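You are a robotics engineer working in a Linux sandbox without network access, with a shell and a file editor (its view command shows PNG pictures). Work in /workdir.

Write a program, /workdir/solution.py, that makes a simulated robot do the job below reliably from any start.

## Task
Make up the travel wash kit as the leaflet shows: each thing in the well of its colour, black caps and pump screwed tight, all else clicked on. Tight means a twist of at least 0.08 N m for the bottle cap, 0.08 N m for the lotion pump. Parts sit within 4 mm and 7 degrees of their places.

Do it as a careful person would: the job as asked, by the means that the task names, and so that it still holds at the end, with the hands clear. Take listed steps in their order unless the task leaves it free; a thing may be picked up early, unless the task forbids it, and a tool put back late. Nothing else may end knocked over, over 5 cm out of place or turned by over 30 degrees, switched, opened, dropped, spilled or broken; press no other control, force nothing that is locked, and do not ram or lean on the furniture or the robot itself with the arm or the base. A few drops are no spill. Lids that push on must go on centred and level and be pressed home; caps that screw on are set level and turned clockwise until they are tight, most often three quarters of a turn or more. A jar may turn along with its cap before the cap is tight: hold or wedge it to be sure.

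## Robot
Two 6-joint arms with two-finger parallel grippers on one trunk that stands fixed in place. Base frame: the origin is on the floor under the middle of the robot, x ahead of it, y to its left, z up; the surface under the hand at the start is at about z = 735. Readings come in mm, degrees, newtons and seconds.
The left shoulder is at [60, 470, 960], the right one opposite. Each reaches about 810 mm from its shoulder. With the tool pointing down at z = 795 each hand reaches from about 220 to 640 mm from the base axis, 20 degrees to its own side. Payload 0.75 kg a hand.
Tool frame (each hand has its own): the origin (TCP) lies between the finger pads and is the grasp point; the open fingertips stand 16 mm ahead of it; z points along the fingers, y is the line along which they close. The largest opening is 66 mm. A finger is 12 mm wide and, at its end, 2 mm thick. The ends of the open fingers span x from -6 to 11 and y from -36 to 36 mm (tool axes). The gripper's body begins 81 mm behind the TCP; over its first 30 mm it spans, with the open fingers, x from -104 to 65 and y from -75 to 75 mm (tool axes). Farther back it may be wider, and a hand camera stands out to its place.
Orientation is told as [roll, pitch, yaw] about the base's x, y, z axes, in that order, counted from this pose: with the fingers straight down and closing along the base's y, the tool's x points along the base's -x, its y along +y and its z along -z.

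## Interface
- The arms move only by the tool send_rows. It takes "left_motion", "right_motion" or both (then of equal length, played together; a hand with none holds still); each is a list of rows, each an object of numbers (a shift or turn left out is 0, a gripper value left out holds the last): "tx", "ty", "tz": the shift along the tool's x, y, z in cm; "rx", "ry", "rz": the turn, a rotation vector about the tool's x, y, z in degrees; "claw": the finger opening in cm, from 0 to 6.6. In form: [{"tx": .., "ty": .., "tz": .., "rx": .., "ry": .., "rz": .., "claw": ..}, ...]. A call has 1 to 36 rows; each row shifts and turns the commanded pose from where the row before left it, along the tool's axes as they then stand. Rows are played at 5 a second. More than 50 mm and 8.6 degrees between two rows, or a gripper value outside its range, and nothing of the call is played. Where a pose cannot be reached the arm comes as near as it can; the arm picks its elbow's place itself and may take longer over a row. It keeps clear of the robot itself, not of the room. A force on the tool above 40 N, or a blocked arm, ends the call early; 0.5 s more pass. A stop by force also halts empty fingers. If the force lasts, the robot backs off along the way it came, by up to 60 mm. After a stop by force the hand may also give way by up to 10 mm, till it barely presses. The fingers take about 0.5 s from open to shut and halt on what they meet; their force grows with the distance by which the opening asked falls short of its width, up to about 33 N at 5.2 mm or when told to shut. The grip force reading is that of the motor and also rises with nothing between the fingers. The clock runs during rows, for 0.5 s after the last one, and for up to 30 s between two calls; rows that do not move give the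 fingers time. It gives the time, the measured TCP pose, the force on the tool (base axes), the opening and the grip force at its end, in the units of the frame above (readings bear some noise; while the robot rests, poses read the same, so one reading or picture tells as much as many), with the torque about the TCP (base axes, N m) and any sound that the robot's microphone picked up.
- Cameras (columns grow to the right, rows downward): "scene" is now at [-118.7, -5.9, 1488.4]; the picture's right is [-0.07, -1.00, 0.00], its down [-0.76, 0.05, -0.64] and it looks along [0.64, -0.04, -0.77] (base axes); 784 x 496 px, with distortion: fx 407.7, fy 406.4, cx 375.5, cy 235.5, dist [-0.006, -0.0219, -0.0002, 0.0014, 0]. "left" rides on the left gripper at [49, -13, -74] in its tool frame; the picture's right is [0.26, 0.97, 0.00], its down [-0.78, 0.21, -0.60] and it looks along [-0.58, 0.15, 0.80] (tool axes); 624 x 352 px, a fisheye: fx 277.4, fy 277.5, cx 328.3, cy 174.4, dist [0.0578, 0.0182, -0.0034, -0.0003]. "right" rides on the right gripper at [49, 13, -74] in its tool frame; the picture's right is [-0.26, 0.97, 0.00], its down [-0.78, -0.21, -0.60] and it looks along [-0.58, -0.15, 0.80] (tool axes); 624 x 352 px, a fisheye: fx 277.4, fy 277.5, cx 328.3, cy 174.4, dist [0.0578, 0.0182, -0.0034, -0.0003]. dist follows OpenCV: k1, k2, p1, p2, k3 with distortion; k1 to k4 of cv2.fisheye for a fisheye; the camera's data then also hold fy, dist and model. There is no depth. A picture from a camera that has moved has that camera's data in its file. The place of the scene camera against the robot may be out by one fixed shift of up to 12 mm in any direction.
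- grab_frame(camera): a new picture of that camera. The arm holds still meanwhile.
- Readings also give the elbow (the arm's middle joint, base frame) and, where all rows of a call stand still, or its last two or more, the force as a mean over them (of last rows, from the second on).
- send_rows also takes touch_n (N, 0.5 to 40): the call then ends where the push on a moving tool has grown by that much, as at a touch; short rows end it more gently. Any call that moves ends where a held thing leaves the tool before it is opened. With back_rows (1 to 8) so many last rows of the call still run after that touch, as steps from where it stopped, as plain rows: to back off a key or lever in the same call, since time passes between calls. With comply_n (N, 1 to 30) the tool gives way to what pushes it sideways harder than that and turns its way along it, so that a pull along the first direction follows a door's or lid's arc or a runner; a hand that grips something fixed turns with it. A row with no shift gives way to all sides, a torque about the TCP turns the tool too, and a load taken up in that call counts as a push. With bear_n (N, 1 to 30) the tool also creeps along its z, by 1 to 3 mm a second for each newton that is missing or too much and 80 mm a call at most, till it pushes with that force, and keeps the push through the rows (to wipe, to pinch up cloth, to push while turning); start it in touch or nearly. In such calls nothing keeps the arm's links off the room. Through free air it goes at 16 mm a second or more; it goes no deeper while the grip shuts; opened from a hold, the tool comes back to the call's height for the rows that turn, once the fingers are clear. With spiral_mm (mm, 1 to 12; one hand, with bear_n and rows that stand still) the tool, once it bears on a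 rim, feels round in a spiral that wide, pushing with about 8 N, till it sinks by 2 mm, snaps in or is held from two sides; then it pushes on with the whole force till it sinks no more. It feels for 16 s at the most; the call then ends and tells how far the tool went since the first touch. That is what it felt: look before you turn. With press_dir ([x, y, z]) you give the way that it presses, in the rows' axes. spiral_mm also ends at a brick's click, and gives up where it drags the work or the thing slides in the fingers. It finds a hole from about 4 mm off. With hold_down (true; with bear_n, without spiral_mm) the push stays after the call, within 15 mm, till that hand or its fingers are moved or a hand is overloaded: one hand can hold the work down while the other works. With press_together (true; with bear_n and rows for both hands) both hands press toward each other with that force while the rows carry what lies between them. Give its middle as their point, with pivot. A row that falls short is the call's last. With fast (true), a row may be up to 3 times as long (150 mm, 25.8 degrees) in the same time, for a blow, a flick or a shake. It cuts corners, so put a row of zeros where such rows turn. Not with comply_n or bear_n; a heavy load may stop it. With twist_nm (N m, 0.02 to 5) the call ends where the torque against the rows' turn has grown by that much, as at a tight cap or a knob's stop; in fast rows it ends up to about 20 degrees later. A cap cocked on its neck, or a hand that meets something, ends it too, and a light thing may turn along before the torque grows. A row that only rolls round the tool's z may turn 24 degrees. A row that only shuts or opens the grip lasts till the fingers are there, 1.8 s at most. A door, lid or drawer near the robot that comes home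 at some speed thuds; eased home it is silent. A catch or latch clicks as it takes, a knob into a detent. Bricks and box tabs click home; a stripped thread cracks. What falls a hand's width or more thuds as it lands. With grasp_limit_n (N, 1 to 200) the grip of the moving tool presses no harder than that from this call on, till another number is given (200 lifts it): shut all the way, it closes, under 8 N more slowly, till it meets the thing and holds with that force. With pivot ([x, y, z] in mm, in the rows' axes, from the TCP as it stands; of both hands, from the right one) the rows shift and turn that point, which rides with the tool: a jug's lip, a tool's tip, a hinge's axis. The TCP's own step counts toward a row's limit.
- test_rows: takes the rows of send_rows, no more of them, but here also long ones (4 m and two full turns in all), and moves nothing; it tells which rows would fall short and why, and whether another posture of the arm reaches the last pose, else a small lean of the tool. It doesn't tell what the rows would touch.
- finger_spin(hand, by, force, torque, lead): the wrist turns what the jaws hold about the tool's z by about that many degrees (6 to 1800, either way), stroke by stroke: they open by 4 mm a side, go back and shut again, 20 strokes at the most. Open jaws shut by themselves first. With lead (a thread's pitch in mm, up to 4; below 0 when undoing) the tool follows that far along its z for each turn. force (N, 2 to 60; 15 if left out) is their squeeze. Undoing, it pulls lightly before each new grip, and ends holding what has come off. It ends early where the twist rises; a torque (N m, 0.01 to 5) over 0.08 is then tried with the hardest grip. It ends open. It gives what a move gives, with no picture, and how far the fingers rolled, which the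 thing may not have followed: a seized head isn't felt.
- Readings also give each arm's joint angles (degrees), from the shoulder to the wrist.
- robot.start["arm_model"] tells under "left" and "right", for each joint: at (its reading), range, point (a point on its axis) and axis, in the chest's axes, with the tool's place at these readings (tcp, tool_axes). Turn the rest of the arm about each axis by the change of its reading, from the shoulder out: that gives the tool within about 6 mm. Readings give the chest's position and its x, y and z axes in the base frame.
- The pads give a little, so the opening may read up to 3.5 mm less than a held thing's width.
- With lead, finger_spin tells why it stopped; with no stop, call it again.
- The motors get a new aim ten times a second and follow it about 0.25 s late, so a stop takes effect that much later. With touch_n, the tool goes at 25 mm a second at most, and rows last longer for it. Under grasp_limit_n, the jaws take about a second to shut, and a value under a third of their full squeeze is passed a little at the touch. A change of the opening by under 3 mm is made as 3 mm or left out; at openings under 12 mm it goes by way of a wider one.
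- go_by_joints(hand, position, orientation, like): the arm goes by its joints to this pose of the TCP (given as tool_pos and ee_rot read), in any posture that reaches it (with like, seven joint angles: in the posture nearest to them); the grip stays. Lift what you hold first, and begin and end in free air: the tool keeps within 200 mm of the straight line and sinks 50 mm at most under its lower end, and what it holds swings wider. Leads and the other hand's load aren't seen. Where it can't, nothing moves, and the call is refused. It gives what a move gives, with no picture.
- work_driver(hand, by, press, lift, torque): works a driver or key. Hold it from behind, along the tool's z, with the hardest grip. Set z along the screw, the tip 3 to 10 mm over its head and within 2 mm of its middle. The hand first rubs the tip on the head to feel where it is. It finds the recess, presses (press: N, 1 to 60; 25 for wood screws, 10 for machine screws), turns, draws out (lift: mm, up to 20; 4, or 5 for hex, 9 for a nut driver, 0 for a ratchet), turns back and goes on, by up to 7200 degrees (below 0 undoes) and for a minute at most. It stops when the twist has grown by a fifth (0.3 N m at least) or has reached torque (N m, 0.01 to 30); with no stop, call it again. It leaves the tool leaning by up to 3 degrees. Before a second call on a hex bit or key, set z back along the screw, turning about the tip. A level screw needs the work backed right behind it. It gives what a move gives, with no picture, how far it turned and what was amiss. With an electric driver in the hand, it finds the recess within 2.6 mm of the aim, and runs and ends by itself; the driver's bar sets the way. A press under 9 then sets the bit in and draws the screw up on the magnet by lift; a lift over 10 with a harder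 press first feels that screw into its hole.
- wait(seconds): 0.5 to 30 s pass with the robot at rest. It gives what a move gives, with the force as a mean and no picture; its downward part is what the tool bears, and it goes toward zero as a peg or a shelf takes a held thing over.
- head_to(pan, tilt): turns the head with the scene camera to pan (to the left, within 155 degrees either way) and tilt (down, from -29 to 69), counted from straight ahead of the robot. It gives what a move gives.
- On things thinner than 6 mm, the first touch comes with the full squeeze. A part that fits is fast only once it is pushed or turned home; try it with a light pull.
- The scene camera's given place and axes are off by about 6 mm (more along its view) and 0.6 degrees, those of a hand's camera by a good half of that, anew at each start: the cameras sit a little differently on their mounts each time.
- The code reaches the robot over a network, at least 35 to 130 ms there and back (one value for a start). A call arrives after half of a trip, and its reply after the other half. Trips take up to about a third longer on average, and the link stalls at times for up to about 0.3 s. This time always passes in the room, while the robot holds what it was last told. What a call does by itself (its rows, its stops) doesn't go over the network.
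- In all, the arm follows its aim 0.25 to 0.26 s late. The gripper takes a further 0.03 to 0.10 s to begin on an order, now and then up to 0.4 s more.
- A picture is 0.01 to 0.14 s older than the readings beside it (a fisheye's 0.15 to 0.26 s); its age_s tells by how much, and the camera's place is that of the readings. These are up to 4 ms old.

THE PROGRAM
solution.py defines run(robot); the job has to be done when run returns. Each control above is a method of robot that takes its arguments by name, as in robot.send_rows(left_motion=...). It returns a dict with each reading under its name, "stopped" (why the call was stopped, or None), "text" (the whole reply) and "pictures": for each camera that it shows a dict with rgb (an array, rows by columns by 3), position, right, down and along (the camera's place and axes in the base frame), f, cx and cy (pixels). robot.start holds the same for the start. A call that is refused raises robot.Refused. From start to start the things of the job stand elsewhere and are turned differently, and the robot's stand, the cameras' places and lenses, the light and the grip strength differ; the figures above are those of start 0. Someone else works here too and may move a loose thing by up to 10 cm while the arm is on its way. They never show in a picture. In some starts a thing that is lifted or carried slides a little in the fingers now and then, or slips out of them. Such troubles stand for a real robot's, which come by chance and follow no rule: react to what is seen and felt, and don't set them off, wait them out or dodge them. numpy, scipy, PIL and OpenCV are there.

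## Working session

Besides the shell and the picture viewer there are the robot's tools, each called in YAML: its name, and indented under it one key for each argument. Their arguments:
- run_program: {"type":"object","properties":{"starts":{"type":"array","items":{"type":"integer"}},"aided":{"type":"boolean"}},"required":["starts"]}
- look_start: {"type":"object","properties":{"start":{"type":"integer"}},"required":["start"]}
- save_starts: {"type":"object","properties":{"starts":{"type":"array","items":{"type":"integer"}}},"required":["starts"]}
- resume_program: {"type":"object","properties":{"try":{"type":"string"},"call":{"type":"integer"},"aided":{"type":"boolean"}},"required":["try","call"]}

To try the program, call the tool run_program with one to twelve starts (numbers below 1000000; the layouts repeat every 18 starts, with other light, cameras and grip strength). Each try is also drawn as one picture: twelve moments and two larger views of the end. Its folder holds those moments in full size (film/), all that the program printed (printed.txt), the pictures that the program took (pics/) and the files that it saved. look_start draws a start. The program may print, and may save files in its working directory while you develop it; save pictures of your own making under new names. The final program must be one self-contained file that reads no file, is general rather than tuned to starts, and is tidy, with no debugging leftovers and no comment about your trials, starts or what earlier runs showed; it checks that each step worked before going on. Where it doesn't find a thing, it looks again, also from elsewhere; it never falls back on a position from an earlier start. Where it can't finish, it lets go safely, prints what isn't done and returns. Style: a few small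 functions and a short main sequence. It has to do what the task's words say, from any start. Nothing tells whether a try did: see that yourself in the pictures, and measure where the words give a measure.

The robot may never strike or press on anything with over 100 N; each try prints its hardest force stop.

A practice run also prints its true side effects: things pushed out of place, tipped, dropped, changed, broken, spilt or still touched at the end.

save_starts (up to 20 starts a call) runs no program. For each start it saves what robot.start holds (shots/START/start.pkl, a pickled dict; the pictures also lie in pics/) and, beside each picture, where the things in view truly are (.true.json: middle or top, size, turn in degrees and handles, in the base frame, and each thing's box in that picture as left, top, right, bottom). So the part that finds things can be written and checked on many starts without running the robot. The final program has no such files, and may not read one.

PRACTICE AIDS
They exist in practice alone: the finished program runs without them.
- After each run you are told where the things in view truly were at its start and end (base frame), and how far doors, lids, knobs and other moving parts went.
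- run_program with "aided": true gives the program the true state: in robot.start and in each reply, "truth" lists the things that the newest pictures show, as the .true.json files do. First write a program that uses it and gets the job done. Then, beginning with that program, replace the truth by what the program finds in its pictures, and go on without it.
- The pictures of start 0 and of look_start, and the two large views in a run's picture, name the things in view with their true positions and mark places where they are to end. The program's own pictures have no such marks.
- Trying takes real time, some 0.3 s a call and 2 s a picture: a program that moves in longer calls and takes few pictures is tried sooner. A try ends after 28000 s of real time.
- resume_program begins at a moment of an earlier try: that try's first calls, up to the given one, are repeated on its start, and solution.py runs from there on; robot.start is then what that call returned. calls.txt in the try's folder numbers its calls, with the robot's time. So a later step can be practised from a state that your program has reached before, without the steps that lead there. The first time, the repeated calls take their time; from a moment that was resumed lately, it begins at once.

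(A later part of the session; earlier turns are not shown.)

View /workdir/tmp/m.png

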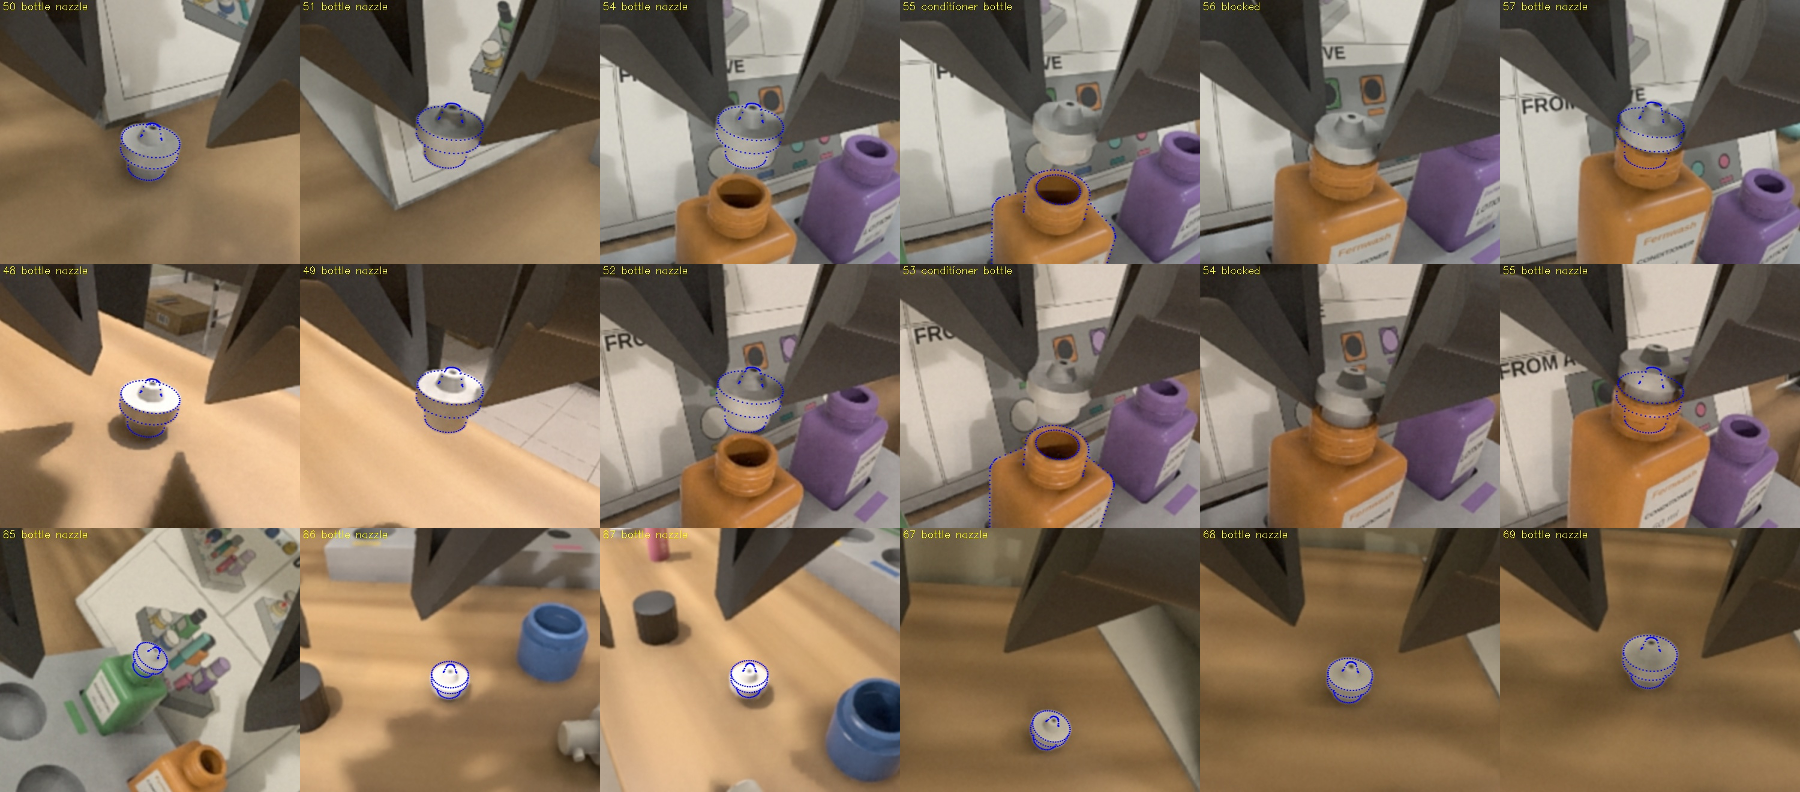

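```bash
cd /workdir && wc -l src/*
```

```text
  151 src/a_geometry.py
  209 src/b_view.py
   70 src/c_caddy.py
   35 src/d_hand.py
   81 src/e_solid.py
   82 src/f_things.py
  143 src/f_tsearch.py
  157 src/g_arm.py
   92 src/h_room.py
   62 src/i_calib.py
  127 src/j_plan.py
  156 src/k_bench.py
  260 src/l_skills.py
  124 src/m_main.py
 1749 total
```

```bash
cd /workdir && cat src/l_skills.py src/m_main.py
```

```text
# ---------------------------------------------------------------- taking and putting

RETRY_SHIFTS = [(0, 0), (0, 0), (1, 0), (-1, 0), (0.5, 0.9), (-0.5, -0.9), (0.5, -0.9), (-0.5, 0.9), (2, 0), (-2, 0)]


def side_view(arm, tool, obstacles, sides=(45, -45, 0)):
    """Joint angles for a look from beside the way in to tool."""
    poses = np.array([shifted(tool @ pose([0, aside, -65]), up * Z) for aside in sides for up in (10, 30)] + [backed(tool, 55)])
    q = backward(arm.side, poses, backward(arm.side, tool))
    costs = posture_cost(q) + 12 * np.exp(-hand_room(poses, 66, obstacles) / 8) + 0.5 * np.arange(len(poses))
    return q[costs.argmin()]


def locate(bench, thing, views, prior, reaches):
    """Brings a thing that stands free to where the views show it; the last one has to show it by itself."""
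    blockers = bench.blockers(thing)
    fitted = fit_loose(thing, views[-1:], prior, reaches, blockers=blockers, start=thing.T)
    report(views[-1], thing, prior, fitted)  #DBG
    if not is_found(fitted):
        thing.T = thing.T if thing.placed else None
        raise Trouble("it is not where it was")
    thing.T = fit_loose(thing, views, prior, (6, 4, 3, 2), blockers=blockers, start=fitted[0])[0]


def shut(thing, grip):
    grip.arm.send([{"claw": 0.0}, {}, {}], grasp_limit_n=thing.squeeze)
    if abs(grip.arm.width - grip.width + 1.5) > 4:
        raise Trouble("the fingers did not close on it")


def withdraw(arm, width):
    arm.push = np.zeros(3)
    arm.send([{"claw": min(width, 66) / 10}, {}])
    arm.move(backed(arm.tool, 45), 10, rest=0)


def grasp(bench, thing, grip):
    """Closes in on the thing, looking on the way, and shuts the fingers on it."""
    arm, prior, views = grip.arm, thing.T, []
    bench.clear_way(arm)
    travel(arm, side_view(arm, prior @ grip.hand, bench.obstacles()), bench.obstacles(), width=grip.opening)
    for backs in ((45,), (22, 14), (6, 0)):
        views.append(arm.look())
        locate(bench, thing, views, prior, (14, 10, 8, 6, 4, 3, 2) if len(views) == 1 else (8, 6, 4, 3, 2))
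        if len(views) < 3:
            R = turn(Z, to_rotvec((thing.T @ inverse(prior))[:3, :3])[2]) @ (prior @ grip.hand)[:3, :3]
        tool = pose(apply(thing.T @ grip.hand, FINGERTIP) - R @ FINGERTIP, R)
        if len(views) == 1:
            arm.move(backed(tool, 55))
        for back in backs:
            arm.glide(backed(tool, back), tool[:3, 2], 7)
    shut(thing, grip)
    show(arm, "   gripped", tool)  #DBG


class Hold:
    """A thing in the fingers of an arm, which have centred it and lined it up with their faces."""

    def __init__(self, bench, thing, grip):
        self.bench, self.thing, self.grip, self.arm, self.taken_from = bench, thing, grip, grip.arm, thing.T
        found = inverse(grip.arm.tool) @ thing.T
        axis = unit(found[:3, 2] * [1, 0, 1])
        self.pinch = pose(FINGERTIP, np.column_stack([np.cross(Y, axis), Y, axis]))
        spin = heading(self.pinch[:3, :3].T @ found[:3, 0])
        height = apply(inverse(found), FINGERTIP)[2]
        origin = apply(found, height * Z) * [1, 0, 1] - height * axis
        self.held = self.first = spun(pose(origin, self.pinch[:3, :3]), 90 * round(spin / 90) if grip.on_flats else spin)

    @property
    def is_lost(self):
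        return self.arm.width < self.grip.width / 2

    def check(self, view, spread=(0.4, 0.4, 2, 0.4, 2)):
        """Finds how the thing lies in the fingers now."""
        tool = self.arm.tool
        self.thing.T, pinch = tool @ self.held, tool @ self.pinch
        if self.is_lost:
            raise Trouble("it slipped out of the fingers")
        spin = 2 if self.thing.square and not self.grip.on_flats else 0.3
        if not self.bench.see(self.thing, [view], tool @ self.first, (*spread, spin), pinch):
            slid = [nudged(pinch, (x, 0, z, 0, angle, 0)) @ inverse(pinch) @ self.thing.T
                    for x, z, angle in itertools.product((0, -4, 4), (0, -5, 5), (0, -10, 10))]
            if not self.bench.see(self.thing, [view], self.thing.T, (3, 0.4, 5, 0.4, 10, spin), pinch, slid):
                raise Trouble("it is not in the fingers as it should be")
            self.first = inverse(tool) @ self.thing.T
        self.held = inverse(tool) @ self.thing.T

    def tool_for(self, T):
        return T @ inverse(self.held)

    def travel(self, q):
        travel(self.arm, q, self.bench.obstacles(self.thing), apply(self.held, self.thing.shape.hull()))

    def sink(self, tool_at, along, heights):
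        """Goes down through the poses tool_at(height) until it is held up; returns the height it has got to."""
        for height in heights:
            self.arm.advance(tool_at(height), along, 2.5)
            show(self.arm, f"   down {height:.0f}", shifted(tool_at(height), -height * Z))  #DBG
            if self.arm.tool[2, 3] > tool_at(height)[2, 3] + 6:
                break
        return self.arm.tool[2, 3] - tool_at(0)[2, 3]

    def let_go(self):
        self.thing.T, self.bench.hold = self.arm.tool @ self.held, None
        withdraw(self.arm, self.grip.opening)


def take(bench, thing, grip):
    grasp(bench, thing, grip)
    hold = bench.hold = Hold(bench, thing, grip)
    grip.arm.move(shifted(grip.arm.tool, 50 * Z), 8, rest=2)
    hold.check(grip.arm.look(), (0.7, 0.5, 0.7, 0.4, 2))
    hold.first = hold.held
    return hold


def set_down(hold, goal):
    """Puts the held thing down outside the caddy."""
    arm = hold.arm
    hold.travel(backward(arm.side, shifted(hold.tool_for(goal), 35 * Z)))
    with contextlib.suppress(Trouble):
        hold.check(arm.look())
    target = hold.tool_for(goal)
    for height in (22, 16):
        arm.glide(shifted(target, height * Z), -Z)
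    hold.sink(lambda height: shifted(target, height * Z), -Z, (9, 4, -1, -5))
    hold.let_go()
    hold.thing.T = pose([*hold.thing.T[:2, 3], goal[2, 3]], goal[:3, :3])


class WayIn:
    """The way along which a held thing goes into its seat, with the tool's axes kept as they are at its beginning."""

    def __init__(self, hold, goal, shift):
        self.hold, self.bench, self.thing, self.arm = hold, hold.bench, hold.thing, hold.arm
        tool = hold.tool_for(pose(goal[:3, 3], turn(Z, heading(goal[:3, 0]))))
        self.axes, self.slant = tool[:3, :3], self.arm.slant(tool)
        self.shift = self.thing.play * (shift[0] * np.cross(Z, tool[:3, 1]) + shift[1] * tool[:3, 1])

    def tool_at(self, height):
        thing, tip = self.thing, max(self.thing.shape.low, -self.thing.meets) * Z
        point = apply(self.bench.seat(thing), height * Z + tip) + np.clip(height - thing.meets, 0, 16) * (self.slant - Z)
        return pose(point + self.shift - self.axes @ apply(self.hold.held, tip), self.axes)

    @property
    def height(self):
        return self.arm.tool[2, 3] - self.tool_at(0)[2, 3]

    def look(self, views):
        views.append(self.arm.look())
        self.hold.check(views[-1])
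        self.bench.see_caddy(views[-1], earlier=views[:-1])
        if self.thing.base:
            self.bench.see_stack(self.thing.base, views)

    def follow(self, heights, views):
        """Comes down by these heights over the close fit and goes in; returns whether it has."""
        thing = self.thing
        for height in heights:
            if height > 8:
                self.look(views)
                if tilt(thing.T) > 3.5:
                    return False
            self.arm.glide(self.tool_at(thing.meets + height), -self.slant)
        self.hold.sink(self.tool_at, -self.slant, np.linspace(thing.meets - 4, thing.rests - 6, int((thing.meets - thing.rests) / 6) + 2))
        if thing.fixing == "click":
            return self.press()
        return self.height < (thing.rests + 2.5 if thing.base else thing.meets / 2)

    def press(self):
        """Pushes down, harder each time unless it stands on a rim; returns whether it snapped in."""
        thing, arm = self.thing, self.arm
        for force in (5, 8, 11, 14, 17, 20):
            if arm.heard_snap or force > 5 and self.height > max(thing.rests + 2.3, thing.meets - 4):
                break
            arm.push, target = -force * Z, self.tool_at(self.height - 1)
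            stopped = arm.advance(target, -self.slant, rest=2)
            show(arm, f"   press {force}", self.tool_at(0))  #DBG
            if stopped:
                break
            arm.drift[:2] += 0.7 * (arm.tool - target)[:2, 3]
        arm.push = np.zeros(3)
        arm.advance(self.tool_at(self.height), -self.slant)
        show(arm, "   eased", self.tool_at(0))  #DBG
        return arm.heard_snap


def lower(hold, goal):
    """Lets the held thing into its seat; where it lands on a rim, it is lifted and tried again a little aside."""
    bench, thing, arm = hold.bench, hold.thing, hold.arm
    way, views, lead = WayIn(hold, goal, (0, 0)), [], bench.entry(thing) - thing.meets
    if thing.shape is TUBE:  # it hides its seat from above
        for side in (45, -45):
            hold.travel(side_view(arm, way.tool_at(20), bench.obstacles(thing), [side]))
            way.look(views)
    hold.travel(backward(arm.side, way.tool_at(thing.meets + max(lead + 22, 30))))
    heights, arm.heard_snap = [lead + 10, lead + 3] * int(lead > 12) + [15, 9, 5.5, 2.5], False
    for shift in RETRY_SHIFTS:
        way = WayIn(hold, goal, shift)
        if way.follow(heights, views):
            return
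        snap(arm, "blocked")  #DBG
        if way.height < thing.meets + 16:
            heights, arm.drift = [11, 8, 5, 2.5], np.zeros(3)
            arm.move(way.tool_at(thing.meets + 17), 6, rest=0)
            arm.anchor()
    raise Trouble("it does not go into its seat")


# ---------------------------------------------------------------- screwing

PITCH = 3.0
STOP_TWIST, TIGHT_READING = 0.04, 0.28  # N m: beyond the joints' friction, and together with it


def swing(arm, T, hand, angles, sinks=0.0, **options):
    """Carries the hand, whose pose is given in the frame T, through these turns about its axis."""
    path = [arm.q]
    for angle, depth in zip(angles, np.linspace(0, sinks, len(angles))):
        path.append(backward(arm.side, shifted(spun(T, angle), -depth * Z) @ hand, path[-1]))
    if not within_reach(np.array(path[1:])).all():
        raise Trouble("out of reach")
    return arm.follow(path[2:], **options)


def stroke(arm, T, hand, span, sinks):
    """Turns what the fingers hold clockwise, bearing down so that the caddy stays; returns how far, and whether it resisted."""
    arm.push = -8 * Z
    arm.follow([arm.q])
    stopped = swing(arm, T, hand, np.linspace(0, -span, int(span / 5) + 2), sinks, twist_nm=STOP_TWIST)
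    turned, twist = -heading((inverse(T) @ arm.tool @ inverse(hand))[:3, 0]), arm.reply[f"{arm.side}_moment"][2]
    show(arm, f"   stroke {turned:.0f}", shifted(spun(T, -turned), -sinks * Z) @ hand)  #DBG
    arm.push = np.zeros(3)
    arm.follow([arm.q], rest=0)
    return turned, bool(stopped) or twist > TIGHT_READING


def screw(bench, thing):
    """Turns the thing on, in short strokes toward the end of its thread, until two in a row meet its resistance."""
    grip, first, span = plan_strokes(bench, thing)
    arm, hand, level = grip.arm, grip.hand, bench.seat(thing)[2, 3]
    left = np.clip(thing.T[2, 3] - level, 0, thing.rests) * 360 / PITCH
    thing.T, resisted = spun(pose(thing.T[:3, 3]), first), 0
    grasp(bench, thing, grip)
    while left > -600:
        T, angle = spun(pose(thing.T[:3, 3]), first), np.clip(left + 20, 30, span)
        turned, resists = stroke(arm, T, hand, angle, np.clip(left, 0, angle) * PITCH / 360)
        left, resisted = left - max(turned, 10), resisted + 1 if resists and left < 150 else 0
        print("      left", round(left), resists); tr(bench, thing.name, thing.base.name, "caddy")  #DBG
        thing.T = T = pose([*T[:2, 3], level + max(left, 0) * PITCH / 360], T[:3, :3])
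        if resisted == 2:
            return withdraw(arm, grip.opening)
        arm.send([{"claw": grip.opening / 10}])
        swing(arm, T, backed(hand, 7), np.linspace(-turned, 0, int(abs(turned) / 7) + 2), rest=2)
        bench.see(thing, [arm.look()], T, (3, 3, 0.3, 0, 0, 0))
        step, thing.T = pose((thing.T - T)[:3, 3] * [1, 1, 0]), T
        bench.move_caddy(step)
        arm.glide(thing.T @ hand, (T @ hand)[:3, 2], 7)
        shut(thing, grip)
    raise Trouble("it does not get tight")
# ---------------------------------------------------------------- the job

ATTEMPTS = 6


def find_open_end(bench, tube):
    """Looks along the lying brush cover, from its other end too if need be, and puts its frame at the open end."""
    ends, ways = [], (1, -1)
    while len(ends) < 2 and all(0.1 < hollow < 0.42 for hollow, _ in ends):
        view = bench.look_at(tube.middle, 180, [way * tube.T[:3, 2] - 0.8 * Z for way in ways], rolls=ANY_ROLL)
        locate(bench, tube, [view], tube.T, (12, 8, 6, 4, 3, 2))
        tube.T, ways = min(tube.T, reversed_tube(tube.T), key=lambda T: gap(T, view.T)), (-1,)
        ends.append((hollowness(tube.T, view), tube.T))
        print("   hollow", ends[-1][0], "sight", unit(tube.middle - view.eye) @ tube.T[:3, :3])  #DBG
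    hollow, T = max(ends, key=lambda end: end[0])
    tube.T = T if hollow > 0.1 else reversed_tube(T)


def reversed_tube(T):
    return T @ pose(TUBE.high * Z, turn(X, 180))


def find_labels(bench, bottle):
    """Looks at a bottle from close by to see how it is turned and which faces bear its labels."""
    view = bench.look_at(bottle.middle, 190, [bottle.T[:3, :3] @ turn(Z, yaw) @ [1, 0.3, -1.1] for yaw in range(0, 360, 90)])
    bottle.T = outline_match(bottle, bottle.T, [view], bench.blockers(bottle))[0]
    locate(bench, bottle, [view], bottle.T, (4, 3, 2))
    bottle.T = labels_along_y(bottle, bottle.T, [view])


def put_in(bench, thing):
    """Carries the thing from the table to its seat, with a stop on the way where one grip can't do it."""
    if thing.T is None:
        raise Trouble("it is nowhere to be seen")
    if thing.shape is TUBE and thing.lies:
        find_open_end(bench, thing)
    if thing.square:
        find_labels(bench, thing)
    for _ in range(3):
        grip, goal, final = plan_carry(bench, thing)
        hold = take(bench, thing, grip)
        if final:
            break
        set_down(hold, goal)
    else:
        raise Trouble("no grip reaches both it and its place")
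    lower(hold, goal)
    hold.let_go()
    thing.placed, thing.T = True, shifted(bench.own_seat(thing), thing.rests * (thing.fixing == "screw") * Z)


def push_home(bench, thing):
    """Takes hold of a thing that sits too high, and pushes it down."""
    grip = plan_grip(bench, thing)
    grasp(bench, thing, grip)
    hold = Hold(bench, thing, grip)
    way = WayIn(hold, thing.T, (0, 0))
    hold.sink(way.tool_at, -Z, np.arange(way.height - 4, -10, -4))
    hold.let_go()


def inspect(bench, thing):
    """Makes sure that the thing sits in its seat."""
    views = []
    for aside in (-0.5, 0.5, 0):
        views.append(bench.look_at(thing.middle, 190, [bench.caddy.T[:3, :3] @ [aside, 1, -0.8]]))
        bench.see_caddy(views[-1], (0, -4, 4), earlier=views[:-1])
        if thing.base:
            bench.see_stack(thing.base, views)
        seat = bench.own_seat(thing)
        seen = bench.see(thing, views, seat, (0.5, 0.5, 4, 1.5, 1.5, thing.square), starts=(seat, shifted(seat, thing.rests * Z)))
        print("   INSPECT", thing.name, seen, (thing.T - seat)[:3, 3], round(tilt(thing.T), 1)); tr(bench, thing.name)  #DBG
        if seen and gap(thing.T, seat) < 2.5 and tilt(thing.T) < 6:
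            return
    if not seen:
        thing.placed, thing.T = False, None
    raise Trouble("it is not home")


def recover(bench):
    """Puts back what a hand holds and takes the hands away."""
    hold = bench.hold
    if hold and not hold.is_lost:
        with contextlib.suppress(Trouble):
            set_down(hold, hold.taken_from)
    if bench.hold:
        hold.thing.T = bench.hold = None
    for arm in bench.arms:
        if not is_parked(arm):
            with contextlib.suppress(Trouble):
                withdraw(arm, arm.width + 12)


def assemble(bench, thing):
    """Gets one thing home; returns whether that worked."""
    for attempt in range(ATTEMPTS):
        try:
            if not thing.placed:
                bench.survey(closely=attempt > 1)
                put_in(bench, thing)
            elif thing.fixing != "screw":
                push_home(bench, thing)
            if thing.fixing == "screw":
                screw(bench, thing)
            inspect(bench, thing)
            return True
        except Trouble as trouble:
            print(f"{thing.name}: {trouble}")
            recover(bench)
    return False


def run(robot):
    bench = Bench(robot)
    to_do = list(bench.things)
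    try:
        bench.set_up()
        while to_do and assemble(bench, to_do[0]):
            to_do.pop(0)
        bench.clear_way()
    except (Trouble, robot.Refused) as trouble:
        print(trouble)
        recover(bench)
    print("Not done: " + ", ".join(thing.name for thing in to_do) if to_do else "The kit is made up.")
```

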